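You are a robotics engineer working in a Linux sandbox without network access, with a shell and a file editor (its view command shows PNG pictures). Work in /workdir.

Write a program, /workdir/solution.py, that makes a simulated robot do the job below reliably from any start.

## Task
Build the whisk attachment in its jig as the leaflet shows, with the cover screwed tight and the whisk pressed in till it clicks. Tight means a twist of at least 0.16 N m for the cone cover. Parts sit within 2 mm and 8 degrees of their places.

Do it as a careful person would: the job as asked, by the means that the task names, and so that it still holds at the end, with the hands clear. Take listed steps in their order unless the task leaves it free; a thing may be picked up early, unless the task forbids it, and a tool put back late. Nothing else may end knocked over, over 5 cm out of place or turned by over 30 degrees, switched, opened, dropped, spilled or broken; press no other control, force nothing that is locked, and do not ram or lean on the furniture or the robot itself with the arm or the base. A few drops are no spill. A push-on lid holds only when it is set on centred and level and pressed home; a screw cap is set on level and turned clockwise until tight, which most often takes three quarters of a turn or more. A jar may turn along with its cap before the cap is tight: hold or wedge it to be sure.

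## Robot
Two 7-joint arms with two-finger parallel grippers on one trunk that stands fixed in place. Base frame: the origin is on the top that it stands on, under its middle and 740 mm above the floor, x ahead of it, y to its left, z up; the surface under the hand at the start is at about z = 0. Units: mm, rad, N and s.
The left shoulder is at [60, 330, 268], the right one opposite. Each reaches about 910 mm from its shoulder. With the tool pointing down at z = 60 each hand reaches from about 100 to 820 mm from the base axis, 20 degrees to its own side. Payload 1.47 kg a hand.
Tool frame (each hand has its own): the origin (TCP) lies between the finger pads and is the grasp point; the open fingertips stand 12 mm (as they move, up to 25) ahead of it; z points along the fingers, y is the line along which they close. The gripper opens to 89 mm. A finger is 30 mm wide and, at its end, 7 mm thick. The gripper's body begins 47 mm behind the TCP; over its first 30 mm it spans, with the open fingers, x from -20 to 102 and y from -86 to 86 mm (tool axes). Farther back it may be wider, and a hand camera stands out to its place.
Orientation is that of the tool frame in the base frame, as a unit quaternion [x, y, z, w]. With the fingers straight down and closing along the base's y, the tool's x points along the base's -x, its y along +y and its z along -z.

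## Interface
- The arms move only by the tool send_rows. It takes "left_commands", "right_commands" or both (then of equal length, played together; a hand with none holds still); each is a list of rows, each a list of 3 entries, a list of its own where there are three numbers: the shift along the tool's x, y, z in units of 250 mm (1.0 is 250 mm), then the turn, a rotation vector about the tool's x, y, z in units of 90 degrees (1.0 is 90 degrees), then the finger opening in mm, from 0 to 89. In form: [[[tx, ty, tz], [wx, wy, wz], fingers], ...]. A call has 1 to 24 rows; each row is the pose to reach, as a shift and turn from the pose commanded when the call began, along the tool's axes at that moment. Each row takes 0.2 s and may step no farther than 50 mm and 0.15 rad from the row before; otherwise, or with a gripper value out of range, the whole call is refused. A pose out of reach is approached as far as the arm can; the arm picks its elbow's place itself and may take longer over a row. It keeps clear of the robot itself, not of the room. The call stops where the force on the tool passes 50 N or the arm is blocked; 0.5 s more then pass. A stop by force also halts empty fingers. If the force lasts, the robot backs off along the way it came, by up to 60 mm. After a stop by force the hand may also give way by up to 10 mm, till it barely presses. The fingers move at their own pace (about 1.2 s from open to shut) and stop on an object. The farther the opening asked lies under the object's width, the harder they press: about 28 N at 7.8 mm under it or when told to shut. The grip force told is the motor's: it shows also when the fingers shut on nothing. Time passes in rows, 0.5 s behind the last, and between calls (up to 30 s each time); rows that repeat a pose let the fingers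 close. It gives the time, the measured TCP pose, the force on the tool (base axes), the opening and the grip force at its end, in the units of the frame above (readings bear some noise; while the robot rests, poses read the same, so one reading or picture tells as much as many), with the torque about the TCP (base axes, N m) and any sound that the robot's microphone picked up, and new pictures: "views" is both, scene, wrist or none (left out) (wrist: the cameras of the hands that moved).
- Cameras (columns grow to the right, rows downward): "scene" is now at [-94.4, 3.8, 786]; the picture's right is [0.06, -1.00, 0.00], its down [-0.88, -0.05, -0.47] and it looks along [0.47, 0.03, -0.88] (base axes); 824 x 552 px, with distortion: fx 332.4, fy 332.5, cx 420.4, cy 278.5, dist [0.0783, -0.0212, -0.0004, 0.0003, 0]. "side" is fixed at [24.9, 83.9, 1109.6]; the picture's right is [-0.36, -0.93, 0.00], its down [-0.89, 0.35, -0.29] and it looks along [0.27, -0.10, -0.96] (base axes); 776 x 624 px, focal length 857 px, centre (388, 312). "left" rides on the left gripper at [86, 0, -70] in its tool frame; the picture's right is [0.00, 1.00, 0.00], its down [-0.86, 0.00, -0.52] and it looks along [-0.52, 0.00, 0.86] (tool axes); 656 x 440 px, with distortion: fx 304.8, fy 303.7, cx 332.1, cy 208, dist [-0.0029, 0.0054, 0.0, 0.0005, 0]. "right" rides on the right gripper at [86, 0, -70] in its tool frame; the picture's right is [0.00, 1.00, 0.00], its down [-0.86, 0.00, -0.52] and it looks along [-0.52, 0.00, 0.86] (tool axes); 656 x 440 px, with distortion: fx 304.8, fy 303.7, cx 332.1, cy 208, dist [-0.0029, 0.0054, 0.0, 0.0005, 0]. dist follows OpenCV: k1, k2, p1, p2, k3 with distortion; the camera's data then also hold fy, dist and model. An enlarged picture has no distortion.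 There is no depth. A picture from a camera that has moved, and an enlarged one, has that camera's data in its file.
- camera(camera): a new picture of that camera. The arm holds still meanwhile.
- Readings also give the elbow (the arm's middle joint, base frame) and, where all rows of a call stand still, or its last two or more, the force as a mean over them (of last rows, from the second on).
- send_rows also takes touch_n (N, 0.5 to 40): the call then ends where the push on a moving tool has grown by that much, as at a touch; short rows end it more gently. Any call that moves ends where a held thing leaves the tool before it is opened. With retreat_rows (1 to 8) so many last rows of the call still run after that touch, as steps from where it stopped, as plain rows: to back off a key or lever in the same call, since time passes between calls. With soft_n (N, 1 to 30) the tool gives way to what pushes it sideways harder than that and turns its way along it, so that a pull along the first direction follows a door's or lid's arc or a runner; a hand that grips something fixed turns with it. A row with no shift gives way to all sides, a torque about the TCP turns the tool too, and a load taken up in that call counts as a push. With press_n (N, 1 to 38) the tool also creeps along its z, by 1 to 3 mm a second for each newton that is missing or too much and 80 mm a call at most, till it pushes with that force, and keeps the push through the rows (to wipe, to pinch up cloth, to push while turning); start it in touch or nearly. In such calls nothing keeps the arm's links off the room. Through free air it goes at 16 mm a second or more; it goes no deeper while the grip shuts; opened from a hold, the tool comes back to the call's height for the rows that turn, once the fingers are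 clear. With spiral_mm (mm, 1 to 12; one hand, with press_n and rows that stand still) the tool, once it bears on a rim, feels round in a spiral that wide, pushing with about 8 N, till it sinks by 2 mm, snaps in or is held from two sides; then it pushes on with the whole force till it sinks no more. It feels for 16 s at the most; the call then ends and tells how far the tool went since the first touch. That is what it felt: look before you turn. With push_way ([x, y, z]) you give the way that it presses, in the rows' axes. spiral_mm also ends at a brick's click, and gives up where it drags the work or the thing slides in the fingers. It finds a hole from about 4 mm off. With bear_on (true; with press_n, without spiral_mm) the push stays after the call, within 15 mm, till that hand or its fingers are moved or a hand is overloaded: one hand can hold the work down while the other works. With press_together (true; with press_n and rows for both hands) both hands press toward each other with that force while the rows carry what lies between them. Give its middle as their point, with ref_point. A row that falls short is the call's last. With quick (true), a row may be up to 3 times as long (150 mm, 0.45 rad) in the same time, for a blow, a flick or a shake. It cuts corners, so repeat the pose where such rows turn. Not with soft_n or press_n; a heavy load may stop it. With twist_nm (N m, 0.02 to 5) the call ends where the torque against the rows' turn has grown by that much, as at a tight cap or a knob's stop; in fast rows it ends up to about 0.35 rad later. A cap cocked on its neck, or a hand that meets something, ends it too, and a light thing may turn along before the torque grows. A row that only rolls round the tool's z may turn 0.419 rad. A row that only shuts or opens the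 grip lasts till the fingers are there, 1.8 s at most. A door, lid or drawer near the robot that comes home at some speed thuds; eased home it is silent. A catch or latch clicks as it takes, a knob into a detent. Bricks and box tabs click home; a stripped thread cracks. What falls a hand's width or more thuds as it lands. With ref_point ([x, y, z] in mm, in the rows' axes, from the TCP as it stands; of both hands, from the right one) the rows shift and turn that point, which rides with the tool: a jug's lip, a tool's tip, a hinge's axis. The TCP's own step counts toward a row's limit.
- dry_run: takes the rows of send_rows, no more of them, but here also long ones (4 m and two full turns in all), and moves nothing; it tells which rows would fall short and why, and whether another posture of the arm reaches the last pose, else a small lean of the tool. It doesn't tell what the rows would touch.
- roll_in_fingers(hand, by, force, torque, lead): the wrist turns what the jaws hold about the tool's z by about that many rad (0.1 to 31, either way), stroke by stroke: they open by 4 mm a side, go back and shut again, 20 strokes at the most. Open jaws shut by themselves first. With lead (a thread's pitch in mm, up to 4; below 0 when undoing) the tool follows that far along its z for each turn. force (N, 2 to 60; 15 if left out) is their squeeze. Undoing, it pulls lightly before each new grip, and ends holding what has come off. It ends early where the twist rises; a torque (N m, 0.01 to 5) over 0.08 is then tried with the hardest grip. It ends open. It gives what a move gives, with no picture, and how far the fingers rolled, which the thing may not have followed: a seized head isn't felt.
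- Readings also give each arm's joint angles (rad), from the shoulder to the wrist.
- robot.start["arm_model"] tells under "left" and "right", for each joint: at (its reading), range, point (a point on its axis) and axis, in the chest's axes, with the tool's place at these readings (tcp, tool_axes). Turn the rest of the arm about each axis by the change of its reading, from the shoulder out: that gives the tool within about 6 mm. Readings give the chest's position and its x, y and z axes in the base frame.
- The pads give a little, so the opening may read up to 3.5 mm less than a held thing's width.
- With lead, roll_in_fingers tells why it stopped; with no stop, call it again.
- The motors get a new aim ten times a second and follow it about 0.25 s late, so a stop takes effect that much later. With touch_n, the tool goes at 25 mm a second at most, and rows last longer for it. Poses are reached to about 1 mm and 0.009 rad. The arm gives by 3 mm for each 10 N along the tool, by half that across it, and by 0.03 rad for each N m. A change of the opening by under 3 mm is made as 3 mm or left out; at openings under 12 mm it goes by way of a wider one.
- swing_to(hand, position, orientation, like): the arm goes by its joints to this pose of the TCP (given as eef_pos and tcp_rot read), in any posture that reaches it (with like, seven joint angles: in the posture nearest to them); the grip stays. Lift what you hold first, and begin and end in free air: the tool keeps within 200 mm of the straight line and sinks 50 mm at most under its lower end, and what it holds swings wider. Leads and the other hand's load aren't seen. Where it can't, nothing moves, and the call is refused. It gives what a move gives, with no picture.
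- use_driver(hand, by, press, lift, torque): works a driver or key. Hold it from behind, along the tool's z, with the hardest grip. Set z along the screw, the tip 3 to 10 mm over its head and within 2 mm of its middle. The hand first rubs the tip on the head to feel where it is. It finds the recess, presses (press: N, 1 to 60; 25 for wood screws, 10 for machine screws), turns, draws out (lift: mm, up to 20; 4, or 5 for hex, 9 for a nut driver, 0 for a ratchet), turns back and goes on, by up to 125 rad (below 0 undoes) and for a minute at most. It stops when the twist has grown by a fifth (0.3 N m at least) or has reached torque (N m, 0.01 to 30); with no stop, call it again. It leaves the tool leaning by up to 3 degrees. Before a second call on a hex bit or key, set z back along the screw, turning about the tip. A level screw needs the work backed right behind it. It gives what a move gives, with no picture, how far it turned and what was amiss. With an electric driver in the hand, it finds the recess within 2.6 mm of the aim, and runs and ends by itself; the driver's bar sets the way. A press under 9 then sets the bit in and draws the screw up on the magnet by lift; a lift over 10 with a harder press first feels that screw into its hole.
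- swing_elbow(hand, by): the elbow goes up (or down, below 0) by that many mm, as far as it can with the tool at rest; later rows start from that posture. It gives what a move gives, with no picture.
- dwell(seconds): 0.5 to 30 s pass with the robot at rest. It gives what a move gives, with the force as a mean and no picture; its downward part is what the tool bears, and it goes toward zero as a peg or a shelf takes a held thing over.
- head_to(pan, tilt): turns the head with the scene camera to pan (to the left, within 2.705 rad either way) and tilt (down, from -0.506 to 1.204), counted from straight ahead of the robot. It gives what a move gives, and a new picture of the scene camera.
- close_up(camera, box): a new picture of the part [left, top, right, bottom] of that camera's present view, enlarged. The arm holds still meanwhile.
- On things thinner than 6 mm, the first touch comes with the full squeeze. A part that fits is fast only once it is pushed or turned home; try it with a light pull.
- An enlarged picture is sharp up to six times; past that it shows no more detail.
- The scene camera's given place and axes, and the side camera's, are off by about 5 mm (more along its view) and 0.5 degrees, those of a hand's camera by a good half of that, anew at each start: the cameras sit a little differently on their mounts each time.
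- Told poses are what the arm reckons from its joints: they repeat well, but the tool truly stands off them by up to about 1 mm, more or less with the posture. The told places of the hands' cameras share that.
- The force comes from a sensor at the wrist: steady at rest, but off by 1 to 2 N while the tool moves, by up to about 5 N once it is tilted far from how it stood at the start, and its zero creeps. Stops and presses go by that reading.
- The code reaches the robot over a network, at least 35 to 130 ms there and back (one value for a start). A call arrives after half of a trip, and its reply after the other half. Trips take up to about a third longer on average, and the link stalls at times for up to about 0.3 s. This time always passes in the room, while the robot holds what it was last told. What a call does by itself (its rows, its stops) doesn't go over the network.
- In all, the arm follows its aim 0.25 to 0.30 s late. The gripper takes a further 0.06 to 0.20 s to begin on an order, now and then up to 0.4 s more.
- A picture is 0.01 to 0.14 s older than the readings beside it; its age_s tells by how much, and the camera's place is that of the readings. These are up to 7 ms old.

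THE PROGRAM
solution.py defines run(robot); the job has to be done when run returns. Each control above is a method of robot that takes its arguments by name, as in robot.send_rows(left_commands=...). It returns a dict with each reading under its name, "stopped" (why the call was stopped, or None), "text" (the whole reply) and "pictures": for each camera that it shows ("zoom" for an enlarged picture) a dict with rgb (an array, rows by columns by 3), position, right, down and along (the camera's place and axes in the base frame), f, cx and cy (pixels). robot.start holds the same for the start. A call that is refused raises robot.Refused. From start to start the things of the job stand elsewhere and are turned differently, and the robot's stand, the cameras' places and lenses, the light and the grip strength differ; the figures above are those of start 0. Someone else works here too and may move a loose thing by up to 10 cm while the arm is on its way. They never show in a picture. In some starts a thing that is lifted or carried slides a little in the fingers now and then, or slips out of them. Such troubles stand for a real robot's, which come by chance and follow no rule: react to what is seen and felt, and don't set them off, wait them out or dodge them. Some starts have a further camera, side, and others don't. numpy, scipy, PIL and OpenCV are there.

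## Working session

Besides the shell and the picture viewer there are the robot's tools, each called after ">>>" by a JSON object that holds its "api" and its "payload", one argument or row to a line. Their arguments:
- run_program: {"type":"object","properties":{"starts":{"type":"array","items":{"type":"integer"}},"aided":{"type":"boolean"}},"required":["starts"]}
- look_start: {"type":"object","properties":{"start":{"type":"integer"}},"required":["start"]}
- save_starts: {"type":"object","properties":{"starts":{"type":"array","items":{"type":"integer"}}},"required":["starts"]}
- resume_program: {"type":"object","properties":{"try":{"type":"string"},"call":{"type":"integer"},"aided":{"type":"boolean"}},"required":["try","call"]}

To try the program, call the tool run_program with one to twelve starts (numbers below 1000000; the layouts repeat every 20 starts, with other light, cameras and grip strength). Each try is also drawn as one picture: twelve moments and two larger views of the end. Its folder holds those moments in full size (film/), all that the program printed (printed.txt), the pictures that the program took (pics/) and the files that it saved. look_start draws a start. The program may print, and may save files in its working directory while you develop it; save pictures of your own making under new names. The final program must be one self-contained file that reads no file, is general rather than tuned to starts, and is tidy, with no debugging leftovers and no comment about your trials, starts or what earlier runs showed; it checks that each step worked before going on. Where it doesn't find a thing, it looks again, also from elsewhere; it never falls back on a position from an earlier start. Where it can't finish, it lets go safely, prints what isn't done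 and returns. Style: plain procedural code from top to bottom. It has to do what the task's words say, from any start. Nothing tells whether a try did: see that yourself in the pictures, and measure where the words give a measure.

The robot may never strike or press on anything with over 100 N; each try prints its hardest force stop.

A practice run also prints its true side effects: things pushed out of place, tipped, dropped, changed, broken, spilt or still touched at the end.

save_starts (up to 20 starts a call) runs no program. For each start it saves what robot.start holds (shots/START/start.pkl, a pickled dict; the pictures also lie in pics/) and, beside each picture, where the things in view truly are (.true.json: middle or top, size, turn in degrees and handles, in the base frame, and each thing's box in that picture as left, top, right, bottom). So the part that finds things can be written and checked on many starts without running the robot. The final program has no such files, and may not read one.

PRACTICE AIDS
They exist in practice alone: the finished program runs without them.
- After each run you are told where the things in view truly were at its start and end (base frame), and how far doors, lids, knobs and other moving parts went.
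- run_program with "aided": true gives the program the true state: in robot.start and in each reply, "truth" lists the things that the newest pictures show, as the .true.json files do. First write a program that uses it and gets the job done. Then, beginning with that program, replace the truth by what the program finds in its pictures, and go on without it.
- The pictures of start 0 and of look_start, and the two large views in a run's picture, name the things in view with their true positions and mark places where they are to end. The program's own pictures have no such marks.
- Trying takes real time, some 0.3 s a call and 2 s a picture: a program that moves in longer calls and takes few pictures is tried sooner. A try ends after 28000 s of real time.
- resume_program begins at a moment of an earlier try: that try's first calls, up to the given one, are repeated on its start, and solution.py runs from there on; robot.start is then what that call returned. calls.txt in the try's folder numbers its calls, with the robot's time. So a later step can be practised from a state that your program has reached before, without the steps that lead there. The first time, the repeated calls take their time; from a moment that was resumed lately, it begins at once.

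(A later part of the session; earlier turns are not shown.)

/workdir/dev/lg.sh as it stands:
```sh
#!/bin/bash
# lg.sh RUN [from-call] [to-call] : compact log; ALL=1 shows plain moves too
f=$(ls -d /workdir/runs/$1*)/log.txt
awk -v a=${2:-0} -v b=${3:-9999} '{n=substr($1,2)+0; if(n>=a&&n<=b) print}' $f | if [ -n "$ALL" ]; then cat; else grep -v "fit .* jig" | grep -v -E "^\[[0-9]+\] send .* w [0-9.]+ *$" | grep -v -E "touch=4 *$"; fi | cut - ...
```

>>> {"api": "run_program", "payload": {
  "starts": [220,221,222,223,224,225,226,227,228,229,230,231]
}}

```text
start 220: the program ran to its end; ended at 278 s after 135 calls; force stops 0; side effects: none; picture: runs/049_start220/film.png
truly, at the start (base frame, mm): gearbox cup middle [160.0, -28.0, 12.0], turned -45.0 degrees; wide bush middle [462.0, 75.0, 4.0], turned -163.0 degrees; sun pinion middle [327.0, -234.0, 15.0], turned -82.0 degrees; planet carrier middle [359.0, 106.0, 11.0], turned -119.0 degrees; planet gear middle [468.0, -50.0, 5.0], turned -40.0 degrees; planet gear middle [296.0, -136.0, 5.0], turned 113.0 degrees; planet gear middle [281.0, 22.0, 5.0], turned 93.0 degrees; ring gear middle [319.0, 199.0, 9.0], turned -178.0 degrees; output spindle middle [414.0, -417.0, 20.0], turned -125.0 degrees; spacer middle [372.0, -224.0, 4.0], turned 25.0 degrees; spindle bearing middle [235.0, -124.0, 4.0], turned -3.0 degrees; cone cover middle [225.0, 302.0, 26.0], turned -8.0 degrees; splash seal middle [335.0, 258.0, 4.0], turned -2.0 degrees; balloon whisk middle [540.0, -338.0, 16.0], turned 64.0 degrees; whisk holder middle [450.0, -250.0, 8.0], turned -90.0 degrees; leaflet middle [626.0, -1.0, 133.0], turned -92.0 degrees
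truly, at the end (base frame, mm): gearbox cup middle [380.0, -50.0, 20.0], turned -90.0 degrees; wide bush middle [472.0, 57.0, 4.0], turned -174.0 degrees; sun pinion middle [327.0, -234.0, 15.0], turned -82.0 degrees; planet carrier middle [359.0, 106.0, 11.0], turned -119.0 degrees; planet gear middle [468.0, -50.0, 5.0], turned -40.0 degrees; planet gear middle [296.0, -136.0, 5.0], turned 113.0 degrees; planet gear middle [281.0, 22.0, 5.0], turned 93.0 degrees; ring gear middle [319.0, 199.0, 9.0], turned -178.0 degrees; output spindle middle [414.0, -417.0, 20.0], turned -125.0 degrees; spacer middle [372.0, -224.0, 4.0], turned 25.0 degrees; spindle bearing middle [235.0, -124.0, 4.0], turned -3.0 degrees; cone cover middle [225.0, 302.0, 26.0], turned -8.0 degrees; splash seal middle [335.0, 258.0, 4.0], turned -2.0 degrees; balloon whisk middle [540.0, -338.0, 16.0], turned 64.0 degrees; leaflet middle [626.0, -1.0, 133.0], turned -92.0 degrees; whisk holder middle [450.0, -250.0, 8.0], turned -90.0 degrees
Looking again: the fingers didn't shut on the bush
Looking again: the fingers didn't shut on the bush
Looking again: the fingers didn't shut on the bush
Looking again: the fingers didn't shut on the bush
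GAVE UP

start 221: the program ran to its end; ended at 545 s after 320 calls; force stops 0; side effects: none; picture: runs/049_start221/film.png
truly, at the start (base frame, mm): gearbox cup middle [363.0, 392.0, 12.0], turned 92.0 degrees; wide bush middle [269.0, 265.0, 4.0], turned 97.0 degrees; sun pinion middle [277.0, -167.0, 15.0], turned -82.0 degrees; planet carrier middle [450.0, 150.0, 11.0], turned 101.0 degrees; planet gear middle [277.0, 204.0, 5.0], turned -97.0 degrees; planet gear middle [286.0, 149.0, 5.0], turned -78.0 degrees; planet gear middle [327.0, 172.0, 5.0], turned -171.0 degrees; ring gear middle [474.0, 73.0, 9.0], turned 127.0 degrees; output spindle middle [146.0, 172.0, 20.0], turned 132.0 degrees; spacer middle [292.0, -28.0, 4.0], turned 6.0 degrees; spindle bearing middle [287.0, 52.0, 4.0], turned -168.0 degrees; cone cover middle [341.0, 225.0, 26.0], turned 2.0 degrees; splash seal middle [185.0, -17.0, 4.0], turned -27.0 degrees; balloon whisk middle [459.0, -20.0, 15.0], turned 106.0 degrees; leaflet middle [624.0, 70.0, 133.0], turned -90.0 degrees; whisk holder middle [450.0, -150.0, 8.0], turned -90.0 degrees
truly, at the end (base frame, mm): gearbox cup middle [380.0, 50.0, 20.0], turned 89.0 degrees; wide bush middle [380.0, 50.0, 28.0], turned 93.0 degrees; sun pinion middle [380.0, 51.0, 32.0], turned -88.0 degrees; planet carrier middle [380.0, 51.0, 40.0], turned 104.0 degrees; planet gear middle [368.0, 47.0, 42.0], turned -76.0 degrees; planet gear middle [390.0, 41.0, 42.0], turned -113.0 degrees; planet gear middle [384.0, 63.0, 42.0], turned 130.0 degrees; ring gear middle [380.0, 50.0, 38.0], turned 114.0 degrees; output spindle middle [381.0, 51.0, 67.0], turned 104.0 degrees; spacer middle [381.0, 51.0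, 59.0], turned -5.0 degrees; spindle bearing middle [381.0, 50.0, 67.0], turned -174.0 degrees; cone cover middle [380.0, 50.0, 50.0], turned 8.0 degrees; splash seal middle [381.0, 51.0, 80.0], turned -35.0 degrees; balloon whisk middle [381.0, 51.0, 154.0], turned 96.0 degrees
Looking again: the carrier slid in the fingers
Done: the cover is tight and the whisk has clicked in.

start 222: the program ran to its end; ended at 541 s after 318 calls; force stops 0; side effects: none; picture: runs/049_start222/film.png
truly, at the start (base frame, mm): gearbox cup middle [198.0, 217.0, 12.0], turned -90.0 degrees; wide bush middle [186.0, 54.0, 4.0], turned 87.0 degrees; sun pinion middle [272.0, 46.0, 15.0], turned -145.0 degrees; planet carrier middle [451.0, 190.0, 11.0], turned 77.0 degrees; planet gear middle [460.0, 117.0, 5.0], turned -28.0 degrees; planet gear middle [473.0, -49.0, 5.0], turned -128.0 degrees; planet gear middle [279.0, -63.0, 5.0], turned 38.0 degrees; ring gear middle [296.0, 257.0, 9.0], turned -164.0 degrees; output spindle middle [217.0, -174.0, 20.0], turned 88.0 degrees; spacer middle [459.0, 81.0, 4.0], turned 24.0 degrees; spindle bearing middle [362.0, -97.0, 4.0], turned 165.0 degrees; cone cover middle [355.0, 355.0, 26.0], turned 147.0 degrees; splash seal middle [125.0, 242.0, 4.0], turned 154.0 degrees; balloon whisk middle [339.0, -204.0, 15.0], turned 165.0 degrees; leaflet middle [632.0, 13.0, 133.0], turned -90.0 degrees; whisk holder middle [450.0, -200.0, 8.0], turned -90.0 degrees
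truly, at the end (base frame, mm): gearbox cup middle [380.0, 0.0, 20.0], turned 89.0 degrees; wide bush middle [380.0, 0.0, 28.0], turned 89.0 degrees; sun pinion middle [380.0, 0.0, 32.0], turned -156.0 degrees; planet carrier middle [380.0, 0.0, 40.0], turned 73.0 degrees; planet gear middle [384.0, -13.0, 42.0], turned -50.0 degrees; planet gear middle [390.0, 9.0, 42.0], turned -90.0 degrees; planet gear middle [368.0, 4.0, 42.0], turned -2.0 degrees; ring gear middle [380.0, 0.0, 38.0], turned -170.0 degrees; output spindle middle [381.0, 0.0, 67.0], turned 73.0 degrees; spacer middle [381.0, 0.0, 59.0], turned 45.0 degrees; spindle bearing middle [381.0, 0.0, 67.0], turned -156.0 degrees; cone cover middle [380.0, 0.0, 50.0], turned 159.0 degrees; splash seal middle [381.0, 0.0, 80.0], turned 77.0 degrees; balloon whisk middle [381.0, 0.0, 154.0], turned -91.0 degrees; whisk holder middle [450.0, -200.0, 8.0], turned -90.0 degrees
Done: the cover is tight and the whisk has clicked in.

start 223: the program ran to its end; ended at 736 s after 302 calls; force stops 0; side effects: none; picture: runs/049_start223/film.png
truly, at the start (base frame, mm): gearbox cup middle [149.0, 206.0, 12.0], turned 130.0 degrees; wide bush middle [355.0, 203.0, 4.0], turned -149.0 degrees; sun pinion middle [187.0, -11.0, 15.0], turned 89.0 degrees; planet carrier middle [271.0, -147.0, 11.0], turned -33.0 degrees; planet gear middle [199.0, 41.0, 5.0], turned -129.0 degrees; planet gear middle [336.0, 118.0, 5.0], turned 177.0 degrees; planet gear middle [215.0, -174.0, 5.0], turned -29.0 degrees; ring gear middle [289.0, 234.0, 9.0], turned 97.0 degrees; output spindle middle [255.0, 154.0, 20.0], turned 115.0 degrees; spacer middle [380.0, -15.0, 4.0], turned -27.0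 degrees; spindle bearing middle [136.0, -262.0, 4.0], turned 167.0 degrees; cone cover middle [97.0, 53.0, 26.0], turned -169.0 degrees; splash seal middle [375.0, 295.0, 4.0], turned -77.0 degrees; balloon whisk middle [322.0, 59.0, 21.0], turned -180.0 degrees; leaflet middle [533.0, 25.0, 133.0], turned -91.0 degrees; whisk holder middle [350.0, -200.0, 8.0], turned -90.0 degrees
truly, at the end (base frame, mm): gearbox cup middle [280.0, 0.0, 20.0], turned 90.0 degrees; wide bush middle [280.0, 0.0, 28.0], turned -147.0 degrees; sun pinion middle [280.0, 1.0, 32.0], turned 92.0 degrees; planet carrier middle [280.0, 1.0, 40.0], turned -35.0 degrees; planet gear middle [426.0, 70.0, 7.0], turned 89.0 degrees; planet gear middle [288.0, 12.0, 42.0], turned 177.0 degrees; planet gear middle [267.0, 2.0, 42.0], turned -72.0 degrees; ring gear middle [289.0, 234.0, 9.0], turned 97.0 degrees; output spindle middle [255.0, 154.0, 20.0], turned 115.0 degrees; spacer middle [380.0, -15.0, 4.0], turned -27.0 degrees; spindle bearing middle [136.0, -262.0, 4.0], turned 167.0 degrees; cone cover middle [97.0, 53.0, 26.0], turned -169.0 degrees; splash seal middle [375.0, 295.0, 4.0], turned -77.0 degrees; balloon whisk middle [487.0, 380.0, 15.0], turned -175.0 degrees; whisk holder middle [350.0, -200.0, 8.0], turned -90.0 degrees; leaflet middle [533.0, 25.0, 133.0], turned -91.0 degrees
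Looking again: the planet slipped out of the fingers
Looking again: the planet isn't where it was seen
Looking again: the fingers have no room at the planet
Looking again: the planet isn't where it was seen
The planet is found again.
Looking again: the fingers have no room at the planet
GAVE UP

start 224: the program ran to its end; ended at 812 s after 440 calls; force stops 1, the hardest at 50 N; side effects: none; picture: runs/049_start224/film.png
truly, at the start (base frame, mm): gearbox cup middle [347.0, 148.0, 12.0], turned 20.0 degrees; wide bush middle [79.0, -54.0, 4.0], turned 122.0 degrees; sun pinion middle [486.0, 22.0, 15.0], turned 110.0 degrees; planet carrier middle [189.0, 107.0, 11.0], turned 114.0 degrees; planet gear middle [460.0, 90.0, 5.0], turned -77.0 degrees; planet gear middle [481.0, -45.0, 5.0], turned -23.0 degrees; planet gear middle [240.0, 78.0, 5.0], turned 87.0 degrees; ring gear middle [347.0, 235.0, 9.0], turned 40.0 degrees; output spindle middle [508.0, -326.0, 20.0], turned -31.0 degrees; spacer middle [184.0, -185.0, 4.0], turned 111.0 degrees; spindle bearing middle [560.0, -259.0, 4.0], turned -54.0 degrees; cone cover middle [244.0, 341.0, 26.0], turned -173.0 degrees; splash seal middle [269.0, 22.0, 4.0], turned -100.0 degrees; balloon whisk middle [405.0, -142.0, 15.0], turned 137.0 degrees; whisk holder middle [431.0, -222.0, 8.0], turned -88.0 degrees; leaflet middle [624.0, 20.0, 133.0], turned -90.0 degrees
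truly, at the end (base frame, mm): gearbox cup middle [340.0, -138.0, 40.0], turned -51.0 degrees; wide bush middle [345.0, -133.0, 35.0], turned 126.0 degrees; sun pinion middle [348.0, -131.0, 32.0], turned -54.0 degrees; planet carrier middle [353.0, -126.0, 28.0], turned -64.0 degrees; planet gear middle [354.0, -117.0, 38.0], turned 132.0 degrees; planet gear middle [363.0, -135.0, 26.0], turned 115.0 degrees; planet gear middle [345.0, -123.0, 18.0], turned -62.0 degrees; ring gear middle [355.0, -125.0, 27.0], turned -18.0 degrees; output spindle middle [370.0, -110.0, 15.0], turned 33.0 degrees; spacer middle [365.0, -115.0, 19.0], turned -90.0 degrees; spindle bearing middle [370.0, -110.0, 16.0], turned -127.0 degrees; cone cover middle [358.0, -120.0, 25.0], turned 157.0 degrees; splash seal middle [378.0, -102.0, 10.0], turned 142.0 degrees; balloon whisk middle [375.0, 70.0, 23.0], turned -147.0 degrees; whisk holder middle [431.0, -222.0, 8.0], turned -88.0 degrees; leaflet middle [624.0, 20.0, 133.0], turned -90.0 degrees
Looking again: the whisk doesn't stand in the spindle
Looking again: the whisk doesn't stand in the spindle
Looking again: the whisk slipped out of the fingers
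Looking again: the whisk doesn't stand in the spindle
GAVE UP

start 225: the program ran to its end; ended at 1063 s after 399 calls; force stops 0; side effects: none; picture: runs/049_start225/film.png
truly, at the start (base frame, mm): gearbox cup middle [149.0, 31.0, 12.0], turned 2.0 degrees; wide bush middle [229.0, 178.0, 4.0], turned -176.0 degrees; sun pinion middle [334.0, -347.0, 15.0], turned 149.0 degrees; planet carrier middle [151.0, -128.0, 11.0], turned 30.0 degrees; planet gear middle [437.0, -343.0, 5.0], turned -62.0 degrees; planet gear middle [518.0, -266.0, 5.0], turned -175.0 degrees; planet gear middle [452.0, -375.0, 5.0], turned 90.0 degrees; ring gear middle [252.0, -14.0, 9.0], turned 172.0 degrees; output spindle middle [637.0, -396.0, 20.0], turned -33.0 degrees; spacer middle [255.0, -323.0, 4.0], turned 112.0 degrees; spindle bearing middle [338.0, -255.0, 4.0], turned -112.0 degrees; cone cover middle [232.0, -162.0, 26.0], turned 126.0 degrees; splash seal middle [304.0, 20.0, 4.0], turned 31.0 degrees; balloon whisk middle [342.0, -483.0, 15.0], turned -177.0 degrees; leaflet middle [555.0, 39.0, 133.0], turned -41.0 degrees; whisk holder middle [601.0, -247.0, 8.0], turned -45.0 degrees
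truly, at the end (base frame, mm): gearbox cup middle [410.0, -156.0, 20.0], turned 134.0 degrees; wide bush middle [410.0, -156.0, 28.0], turned -128.0 degrees; sun pinion middle [410.0, -155.0, 32.0], turned 135.0 degrees; planet carrier middle [411.0, -156.0, 40.0], turned 26.0 degrees; planet gear middle [424.0, -157.0, 42.0], turned -57.0 degrees; planet gear middle [405.0, -143.0, 42.0], turned -154.0 degrees; planet gear middle [403.0, -167.0, 42.0], turned 61.0 degrees; ring gear middle [410.0, -156.0, 38.0], turned 176.0 degrees; output spindle middle [411.0, -156.0, 67.0], turned -95.0 degrees; spacer middle [411.0, -156.0, 59.0], turned 76.0 degrees; spindle bearing middle [411.0, -155.0, 67.0], turned -105.0 degrees; cone cover middle [410.0, -156.0, 50.0], turned 128.0 degrees; splash seal middle [410.0, -156.0, 80.0], turned 37.0 degrees; balloon whisk middle [411.0, -156.0, 154.0], turned -65.0 degrees
Looking again: the cup isn't where it was seen
Looking again: the bush slipped out of the fingers
Looking again: the bush slipped out of the fingers
Done: the cover is tight and the whisk has clicked in.

start 226: the program ran to its end; ended at 586 s after 337 calls; force stops 0; side effects: none; picture: runs/049_start226/film.png
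truly, at the start (base frame, mm): gearbox cup middle [463.0, -12.0, 12.0], turned -10.0 degrees; wide bush middle [330.0, 74.0, 4.0], turned -147.0 degrees; sun pinion middle [335.0, -328.0, 15.0], turned -140.0 degrees; planet carrier middle [290.0, 163.0, 11.0], turned 115.0 degrees; planet gear middle [266.0, -223.0, 5.0], turned -23.0 degrees; planet gear middle [133.0, -233.0, 5.0], turned -29.0 degrees; planet gear middle [522.0, -315.0, 5.0], turned -168.0 degrees; ring gear middle [433.0, 254.0, 9.0], turned -4.0 degrees; output spindle middle [471.0, -91.0, 20.0], turned -23.0 degrees; spacer middle [127.0, -47.0, 4.0], turned -160.0 degrees; spindle bearing middle [388.0, -430.0, 4.0], turned -160.0 degrees; cone cover middle [472.0, 161.0, 26.0], turned 19.0 degrees; splash seal middle [219.0, 55.0, 4.0], turned -59.0 degrees; balloon whisk middle [308.0, -145.0, 15.0], turned -162.0 degrees; whisk holder middle [450.0, -300.0, 8.0], turned -90.0 degrees; leaflet middle [624.0, -80.0, 133.0], turned -90.0 degrees
truly, at the end (base frame, mm): gearbox cup middle [380.0, -100.0, 20.0], turned -91.0 degrees; wide bush middle [380.0, -100.0, 28.0], turned -151.0 degrees; sun pinion middle [380.0, -100.0, 32.0], turned -145.0 degrees; planet carrier middle [380.0, -100.0, 40.0], turned 116.0 degrees; planet gear middle [381.0, -87.0, 42.0], turned -40.0 degrees; planet gear middle [368.0, -106.0, 42.0], turned 49.0 degrees; planet gear middle [391.0, -108.0, 42.0], turned 43.0 degrees; ring gear middle [380.0, -100.0, 38.0], turned -7.0 degrees; output spindle middle [380.0, -101.0, 67.0], turned -4.0 degrees; spacer middle [380.0, -100.0, 59.0], turned -115.0 degrees; spindle bearing middle [380.0, -101.0, 67.0], turned -167.0 degrees; cone cover middle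 [380.0, -100.0, 50.0], turned 37.0 degrees; splash seal middle [380.0, -101.0, 80.0], turned -70.0 degrees; balloon whisk middle [380.0, -101.0, 154.0], turned -147.0 degrees; whisk holder middle [450.0, -300.0, 8.0], turned -90.0 degrees
Looking again: the fingers didn't get down to the planet
Done: the cover is tight and the whisk has clicked in.

start 227: the program ran to its end; ended at 652 s after 368 calls; force stops 0; side effects: none; picture: runs/049_start227/film.png
truly, at the start (base frame, mm): gearbox cup middle [144.0, 9.0, 12.0], turned -132.0 degrees; wide bush middle [345.0, 181.0, 4.0], turned 10.0 degrees; sun pinion middle [81.0, -252.0, 15.0], turned -54.0 degrees; planet carrier middle [352.0, 411.0, 11.0], turned 175.0 degrees; planet gear middle [223.0, -229.0, 5.0], turned 69.0 degrees; planet gear middle [264.0, -214.0, 5.0], turned -78.0 degrees; planet gear middle [416.0, -76.0, 5.0], turned -66.0 degrees; ring gear middle [407.0, 124.0, 9.0], turned -4.0 degrees; output spindle middle [214.0, 114.0, 20.0], turned 85.0 degrees; spacer middle [233.0, -161.0, 4.0], turned -36.0 degrees; spindle bearing middle [181.0, -277.0, 4.0], turned -35.0 degrees; cone cover middle [297.0, 278.0, 26.0], turned 100.0 degrees; splash seal middle [235.0, -25.0, 4.0], turned -90.0 degrees; balloon whisk middle [343.0, -307.0, 15.0], turned 20.0 degrees; leaflet middle [574.0, 20.0, 133.0], turned -90.0 degrees; whisk holder middle [400.0, -200.0, 8.0], turned -90.0 degrees
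truly, at the end (base frame, mm): gearbox cup middle [330.0, 0.0, 20.0], turned -91.0 degrees; wide bush middle [330.0, -1.0, 28.0], turned 10.0 degrees; sun pinion middle [329.0, -1.0, 32.0], turned 9.0 degrees; planet carrier middle [330.0, -1.0, 40.0], turned 166.0 degrees; planet gear middle [327.0, -14.0, 42.0], turned 106.0 degrees; planet gear middle [320.0, 9.0, 42.0], turned -27.0 degrees; planet gear middle [342.0, 3.0, 42.0], turned -66.0 degrees; ring gear middle [330.0, -1.0, 38.0], turned -1.0 degrees; output spindle middle [330.0, -1.0, 67.0], turned 46.0 degrees; spacer middle [330.0, -1.0, 59.0], turned -36.0 degrees; spindle bearing middle [330.0, -1.0, 67.0], turned 53.0 degrees; cone cover middle [330.0, 0.0, 50.0], turned 112.0 degrees; splash seal middle [330.0, -1.0, 80.0], turned -84.0 degrees; balloon whisk middle [330.0, -1.0, 154.0], turned -87.0 degrees; whisk holder middle [400.0, -200.0, 8.0], turned -90.0 degrees
Looking again: the cup slipped out of the fingers
Looking again: the arm didn't get to its place
Done: the cover is tight and the whisk has clicked in.

start 228: the program ran to its end; ended at 506 s after 290 calls; force stops 0; side effects: none; picture: runs/049_start228/film.png
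truly, at the start (base frame, mm): gearbox cup middle [119.0, 112.0, 12.0], turned 118.0 degrees; wide bush middle [255.0, 61.0, 4.0], turned 73.0 degrees; sun pinion middle [468.0, 93.0, 15.0], turned -116.0 degrees; planet carrier middle [252.0, 401.0, 11.0], turned 81.0 degrees; planet gear middle [365.0, -53.0, 5.0], turned 168.0 degrees; planet gear middle [425.0, -59.0, 5.0], turned 98.0 degrees; planet gear middle [235.0, -5.0, 5.0], turned 91.0 degrees; ring gear middle [219.0, 231.0, 9.0], turned 88.0 degrees; output spindle middle [359.0, -157.0, 20.0], turned 48.0 degrees; spacer middle [447.0, -256.0, 4.0], turned -22.0 degrees; spindle bearing middle [302.0, -108.0, 4.0], turned 28.0 degrees; cone cover middle [448.0, 335.0, 26.0], turned 33.0 degrees; splash seal middle [237.0, 168.0, 4.0], turned 34.0 degrees; balloon whisk middle [490.0, -271.0, 16.0], turned 71.0 degrees; whisk holder middle [450.0, -150.0, 8.0], turned -90.0 degrees; leaflet middle [625.0, 123.0, 133.0], turned -90.0 degrees
truly, at the end (base frame, mm): gearbox cup middle [380.0, 50.0, 20.0], turned 89.0 degrees; wide bush middle [380.0, 50.0, 28.0], turned 74.0 degrees; sun pinion middle [380.0, 50.0, 32.0], turned -126.0 degrees; planet gear middle [389.0, 59.0, 42.0], turned -172.0 degrees; planet gear middle [368.0, 53.0, 42.0], turned 137.0 degrees; planet gear middle [385.0, 37.0, 42.0], turned 97.0 degrees; ring gear middle [381.0, 50.0, 38.0], turned 45.0 degrees; output spindle middle [380.0, 50.0, 67.0], turned 77.0 degrees; spacer middle [381.0, 50.0, 59.0], turned -8.0 degrees; spindle bearing middle [380.0, 50.0, 67.0], turned 28.0 degrees; cone cover middle [380.0, 50.0, 50.0], turned 36.0 degrees; splash seal middle [380.0, 50.0, 80.0], turned 36.0 degrees; balloon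 whisk middle [380.0, 50.0, 154.0], turned -41.0 degrees
Done: the cover is tight and the whisk has clicked in.

start 229: the program ran to its end; ended at 491 s after 288 calls; force stops 0; side effects: none; picture: runs/049_start229/film.png
truly, at the start (base frame, mm): gearbox cup middle [155.0, 119.0, 12.0], turned -63.0 degrees; wide bush middle [174.0, 20.0, 4.0], turned -74.0 degrees; sun pinion middle [303.0, -72.0, 15.0], turned -90.0 degrees; planet carrier middle [358.0, -32.0, 11.0], turned -136.0 degrees; planet gear middle [542.0, -292.0, 5.0], turned 134.0 degrees; planet gear middle [504.0, -175.0, 5.0], turned 159.0 degrees; planet gear middle [510.0, -124.0, 5.0], turned -125.0 degrees; ring gear middle [178.0, -139.0, 9.0], turned 148.0 degrees; output spindle middle [385.0, -269.0, 20.0], turned -55.0 degrees; spacer middle [253.0, -159.0, 4.0], turned -21.0 degrees; spindle bearing middle [490.0, -259.0, 4.0], turned 12.0 degrees; cone cover middle [242.0, -24.0, 26.0], turned 12.0 degrees; splash seal middle [334.0, -202.0, 4.0], turned 31.0 degrees; balloon whisk middle [400.0, -467.0, 16.0], turned 25.0 degrees; leaflet middle [523.0, 69.0, 133.0], turned -46.0 degrees; whisk holder middle [601.0, -247.0, 8.0], turned -45.0 degrees
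truly, at the end (base frame, mm): gearbox cup middle [410.0, -156.0, 20.0], turned -46.0 degrees; wide bush middle [410.0, -156.0, 28.0], turned -91.0 degrees; sun pinion middle [411.0, -156.0, 32.0], turned -88.0 degrees; planet carrier middle [410.0, -156.0, 40.0], turned -135.0 degrees; planet gear middle [420.0, -165.0, 42.0], turned 169.0 degrees; planet gear middle [414.0, -143.0, 42.0], turned 119.0 degrees; planet gear middle [398.0, -159.0, 42.0], turned -120.0 degrees; ring gear middle [410.0, -156.0, 38.0], turned 148.0 degrees; output spindle middle [411.0, -156.0, 67.0], turned -16.0 degrees; spacer middle [410.0, -156.0, 59.0], turned -24.0 degrees; spindle bearing middle [410.0, -156.0, 67.0], turned 6.0 degrees; cone cover middle [410.0, -156.0, 50.0], turned 17.0 degrees; splash seal middle [410.0, -156.0, 80.0], turned -2.0 degrees; balloon whisk middle [411.0, -156.0, 154.0], turned -88.0 degrees
Done: the cover is tight and the whisk has clicked in.

start 230: the program ran to its end; ended at 584 s after 308 calls; force stops 0; side effects: none; picture: runs/049_start230/film.png
truly, at the start (base frame, mm): gearbox cup middle [399.0, 214.0, 12.0], turned -34.0 degrees; wide bush middle [442.0, 142.0, 4.0], turned 47.0 degrees; sun pinion middle [273.0, -71.0, 15.0], turned 57.0 degrees; planet carrier middle [207.0, -87.0, 11.0], turned 55.0 degrees; planet gear middle [384.0, -241.0, 5.0], turned -5.0 degrees; planet gear middle [332.0, 108.0, 5.0], turned -155.0 degrees; planet gear middle [481.0, 52.0, 5.0], turned -88.0 degrees; ring gear middle [169.0, -3.0, 9.0], turned -115.0 degrees; output spindle middle [214.0, 217.0, 20.0], turned 97.0 degrees; spacer middle [229.0, 107.0, 4.0], turned 29.0 degrees; spindle bearing middle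 [359.0, -331.0, 4.0], turned 94.0 degrees; cone cover middle [294.0, 189.0, 26.0], turned 48.0 degrees; splash seal middle [351.0, 355.0, 4.0], turned 8.0 degrees; balloon whisk middle [399.0, -85.0, 15.0], turned -103.0 degrees; leaflet middle [615.0, 8.0, 133.0], turned -90.0 degrees; whisk holder middle [450.0, -200.0, 8.0], turned -90.0 degrees
truly, at the end (base frame, mm): gearbox cup middle [380.0, 0.0, 20.0], turned -91.0 degrees; wide bush middle [380.0, 0.0, 28.0], turned 37.0 degrees; sun pinion middle [380.0, 0.0, 32.0], turned 65.0 degrees; planet carrier middle [380.0, 0.0, 40.0], turned 66.0 degrees; planet gear middle [382.0, -13.0, 42.0], turned -54.0 degrees; planet gear middle [368.0, 5.0, 42.0], turned -174.0 degrees; planet gear middle [391.0, 7.0, 42.0], turned -9.0 degrees; ring gear middle [380.0, 0.0, 38.0], turned -106.0 degrees; output spindle middle [381.0, 0.0, 67.0], turned 66.0 degrees; spacer middle [381.0, 0.0, 59.0], turned 14.0 degrees; spindle bearing middle [380.0, 0.0, 67.0], turned 99.0 degrees; cone cover middle [380.0, 0.0, 50.0], turned 59.0 degrees; splash seal middle [380.0, 0.0, 80.0], turned 16.0 degrees; balloon whisk middle [381.0, 0.0, 154.0], turned -46.0 degrees; whisk holder middle [450.0, -200.0, 8.0], turned -90.0 degrees
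Looking again: the bush isn't where it was seen
Done: the cover is tight and the whisk has clicked in.

start 231: the program ran to its end; ended at 567 s after 313 calls; force stops 0; side effects: none; picture: runs/049_start231/film.png
truly, at the start (base frame, mm): gearbox cup middle [273.0, 295.0, 12.0], turned -11.0 degrees; wide bush middle [374.0, 271.0, 4.0], turned -61.0 degrees; sun pinion middle [119.0, -210.0, 15.0], turned 61.0 degrees; planet carrier middle [316.0, 75.0, 11.0], turned 154.0 degrees; planet gear middle [460.0, -35.0, 5.0], turned 164.0 degrees; planet gear middle [231.0, -87.0, 5.0], turned -111.0 degrees; planet gear middle [480.0, -76.0, 5.0], turned 100.0 degrees; ring gear middle [269.0, -12.0, 9.0], turned 99.0 degrees; output spindle middle [353.0, -191.0, 20.0], turned -15.0 degrees; spacer middle [405.0, -144.0, 4.0], turned 74.0 degrees; spindle bearing middle [454.0, -152.0, 4.0], turned 176.0 degrees; cone cover middle [483.0, 291.0, 26.0], turned -123.0 degrees; splash seal middle [345.0, 130.0, 4.0], turned -150.0 degrees; balloon whisk middle [223.0, -182.0, 16.0], turned -158.0 degrees; whisk holder middle [450.0, -250.0, 8.0], turned -90.0 degrees; leaflet middle [631.0, -42.0, 133.0], turned -91.0 degrees
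truly, at the end (base frame, mm): gearbox cup middle [380.0, -50.0, 20.0], turned 89.0 degrees; wide bush middle [380.0, -50.0, 28.0], turned -61.0 degrees; sun pinion middle [380.0, -50.0, 32.0], turned 104.0 degrees; planet carrier middle [380.0, -50.0, 40.0], turned 152.0 degrees; planet gear middle [394.0, -49.0, 42.0], turned 105.0 degrees; planet gear middle [374.0, -61.0, 42.0], turned -149.0 degrees; planet gear middle [373.0, -38.0, 42.0], turned 132.0 degrees; ring gear middle [380.0, -50.0, 38.0], turned 99.0 degrees; output spindle middle [381.0, -49.0, 67.0], turned 31.0 degrees; spacer middle [380.0, -49.0, 59.0], turned 85.0 degrees; spindle bearing middle [381.0, -49.0, 67.0], turned -139.0 degrees; cone cover middle [380.0, -50.0, 50.0], turned -118.0 degrees; splash seal middle [380.0, -49.0, 80.0], turned -141.0 degrees; balloon whisk middle [381.0, -49.0, 154.0], turned 87.0 degrees; whisk holder middle [450.0, -250.0, 8.0], turned -90.0 degrees
Looking again: the spacer isn't where it was seen
Done: the cover is tight and the whisk has clicked in.
```

```bash
cd /workdir && W=210 dev/lg.sh 049_start220 30 140
```

```text
[30] dry every row is in reach
[32]   srch 17 cup 160.7 -27.0 1.1 y134.5 t0.1 s 1.13
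[35] >> line_up right 0
[37]   fit 18 cup 373.8 -97.3 27.5 y90.4 t0.5 s 0.84
[37]   fit 19 cup 373.8 -97.3 27.5 y90.4 t0.5 s 0.84
[40] send r 80.5 380.6 -48.7 46.7 y-99.2 l-0.3 F -0.5 -0.4 0.3 T 0.0 q 0.3 0.2 0.4 2.4 -0.2 0.6 -0.6 g 27.1 w 51.6 touch=7 stopped in row 5 (right hand): TOUCH
[45]   fit 21 cup 381.0 -49.3 9.2 y89.6 t0.2 s 0.82
[45]   fit 22 cup 381.0 -49.3 9.2 y89.6 t0.2 s 0.82
[45] MARK 1 fitted
[45] >> take bush
[48]   srch 23 bush 460.5 76.0 0.1 y-0.0 t0.0 s 1.02
[54] TROUBLE the fingers didn't shut on the bush
[54] MARK trouble
[54] >> survey
[56] swin l 109.3 330.4 460.4 319.6 y74.5 l0.0 F 0.0 0.0 -0.4 T 0.01 q 0.8 -1.0 -0.7 2.3 -0.6 1.7 -1.6 g 0.0 w 10.0  
[57] swin r 111.2 330.2 -460.2 320.4 y-74.6 l-0.1 F -0.1 -0.1 -0.4 T 0.02 q 0.8 -1.0 -0.7 2.3 -0.6 1.7 -1.6 g 0.2 w 61.2  
[58] head r 112.3 330.3 -460.2 319.9 y-74.6 l-0.1 F 0.0 -0.2 -0.4 T 0.02 q 0.8 -1.0 -0.7 2.3 -0.6 1.7 -1.6 g 0.1 w 61.2 pan=0.0 tilt=1.09 
[65] swin l 116.5 330.1 459.8 319.9 y74.3 l-0.0 F 0.3 -0.2 0.0 T 0.0 q -0.4 -0.6 -0.0 2.3 -0.0 1.4 -2.3 g 0.2 w 10.0  
[66] swin r 118.8 330.0 -460.4 319.9 y-74.6 l-0.0 F -0.2 -0.1 -0.4 T 0.01 q -0.4 -0.6 -0.0 2.3 -0.0 1.4 -2.3 g 0.1 w 61.2  
[66] NOTED 10s whisk 570 -266 T83; cover 229 299; carrier 361 105; ring gear 321 197; spindle 412 -413; sun pinion 327 -232; seal 338 255; bearing 237 -122; spacer 372 -222; bush 462 73; planet 282 22; planet 2
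[66] >> take bush
[68]   srch 24 bush 460.9 74.8 0.1 y-0.0 t0.0 s 1.01
[74] TROUBLE the fingers didn't shut on the bush
[74] MARK trouble
[74] >> survey
[76] swin l 150.8 330.0 460.0 319.6 y74.3 l0.2 F 0.4 -0.1 -0.2 T -0.01 q 0.8 -1.0 -0.7 2.3 -0.6 1.7 -1.6 g 0.2 w 10.0  
[77] swin r 153.1 330.7 -460.2 319.7 y-74.5 l0.1 F 0.0 -0.2 -0.3 T 0.0 q 0.8 -1.0 -0.7 2.3 -0.6 1.7 -1.6 g 0.1 w 61.2  
[78] head r 154.2 330.2 -460.3 319.9 y-74.5 l0.1 F -0.1 -0.2 -0.3 T 0.01 q 0.8 -1.0 -0.7 2.3 -0.6 1.7 -1.6 g 0.1 w 61.2 pan=0.0 tilt=1.09 
[85] swin l 158.5 330.3 460.3 319.8 y74.4 l0.2 F 0.3 -0.2 -0.1 T 0.01 q -0.4 -0.6 -0.0 2.3 -0.0 1.4 -2.3 g 0.0 w 10.0  
[86] swin r 160.8 330.5 -460.2 319.5 y-74.2 l-0.2 F -0.2 -0.4 -0.3 T 0.0 q -0.4 -0.6 -0.0 2.3 -0.0 1.4 -2.3 g 0.1 w 61.2  
[86] NOTED 11s whisk 570 -266 T83; cover 229 299; carrier 361 105; ring gear 321 197; spindle 412 -413; sun pinion 327 -232; seal 338 255; bearing 237 -122; spacer 372 -222; bush 463 72; planet 282 22; planet 2
[86] >> take bush
[88]   srch 25 bush 461.4 74.1 0.2 y-0.0 t0.0 s 1.02
[91] send l 184.2 462.4 75.2 31.3 y21.6 l0.1 F 1.4 0.3 2.5 T 0.0 q 0.1 0.4 0.4 2.2 -0.3 0.6 -2.0 g 22.6 w 0.0  stopped in row 1 (left hand): the held thing left the tool; the commanded pose is now the measured 
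[94] TROUBLE the fingers didn't shut on the bush
[94] MARK trouble
[94] >> survey
[96] swin l 194.1 330.3 460.2 319.7 y74.5 l0.0 F 0.3 0.1 -0.2 T -0.01 q 0.8 -1.0 -0.7 2.3 -0.6 1.7 -1.6 g 0.0 w 7.9  
[97] swin r 196.4 330.1 -460.4 320.2 y-74.7 l-0.1 F 0.0 -0.3 -0.4 T 0.0 q 0.8 -1.0 -0.7 2.3 -0.6 1.7 -1.6 g 0.0 w 61.2  
[98] head r 197.4 329.8 -460.3 320.2 y-74.7 l-0.1 F 0.0 -0.3 -0.6 T 0.0 q 0.8 -1.0 -0.7 2.3 -0.6 1.7 -1.6 g 0.0 w 61.2 pan=0.0 tilt=1.09 
[105] swin l 201.7 330.4 460.0 319.9 y74.2 l-0.2 F 0.2 0.0 -0.2 T -0.01 q -0.4 -0.6 -0.0 2.3 -0.0 1.4 -2.3 g 0.1 w 7.9  
[106] swin r 204.0 330.1 -460.4 319.6 y-74.3 l-0.2 F -0.3 -0.1 -0.4 T 0.01 q -0.4 -0.6 -0.0 2.3 -0.0 1.4 -2.3 g 0.0 w 61.2  
[106] NOTED 11s whisk 570 -266 T83; cover 229 299; carrier 361 105; ring gear 321 197; spindle 412 -413; sun pinion 327 -232; seal 338 255; bearing 237 -122; spacer 372 -222; bush 465 68; planet 282 22; planet 
[106] >> take bush
[109]   srch 26 bush 463.2 69.8 0.0 y-0.0 t0.0 s 1.02
[112] send l 229.4 463.6 70.1 31.0 y21.3 l0.0 F 0.4 0.0 0.4 T -0.02 q 0.2 0.4 0.4 2.2 -0.3 0.6 -2.0 g 23.0 w 0.0  stopped in row 2 (left hand): the held thing left the tool; the commanded pose is now the measur
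[115] TROUBLE the fingers didn't shut on the bush
[115] MARK trouble
[115] >> survey
[117] swin l 239.7 330.3 459.9 319.5 y74.5 l-0.2 F 0.2 -0.2 -0.2 T -0.01 q 0.8 -1.0 -0.7 2.3 -0.6 1.7 -1.6 g 0.0 w 8.4  
[118] swin r 242.1 330.6 -460.5 319.7 y-74.7 l0.1 F -0.3 -0.3 -0.5 T 0.0 q 0.8 -1.0 -0.7 2.3 -0.6 1.7 -1.6 g 0.2 w 61.2  
[119] head r 243.2 330.3 -460.3 319.8 y-74.7 l0.1 F -0.3 -0.5 -0.5 T 0.01 q 0.8 -1.0 -0.7 2.3 -0.6 1.7 -1.6 g 0.1 w 61.2 pan=0.0 tilt=1.09 
[126] swin l 247.8 330.0 460.2 319.8 y74.7 l0.0 F 0.2 -0.2 -0.2 T -0.01 q -0.4 -0.6 -0.0 2.3 -0.0 1.4 -2.3 g 0.1 w 8.4  
[127] swin r 250.0 329.9 -460.2 319.8 y-74.2 l0.1 F -0.1 -0.5 -0.4 T 0.0 q -0.4 -0.6 -0.0 2.3 -0.0 1.4 -2.3 g 0.0 w 61.2  
[127] NOTED 12s whisk 570 -266 T83; cover 229 299; carrier 361 105; ring gear 321 197; spindle 412 -413; sun pinion 327 -232; seal 338 255; bearing 237 -122; spacer 372 -222; bush 467 64; planet 282 22; planet 
[127] >> take bush
[129]   srch 27 bush 465.7 66.3 0.0 y-0.0 t0.0 s 1.0
[132] send l 274.8 466.6 66.4 30.9 y21.2 l0.0 F 0.0 0.0 0.6 T -0.01 q 0.2 0.4 0.4 2.2 -0.3 0.6 -2.0 g 20.1 w 0.0  stopped in row 2 (left hand): the held thing left the tool; the commanded pose is now the measur
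[135] TROUBLE the fingers didn't shut on the bush
[135] MARK trouble
```

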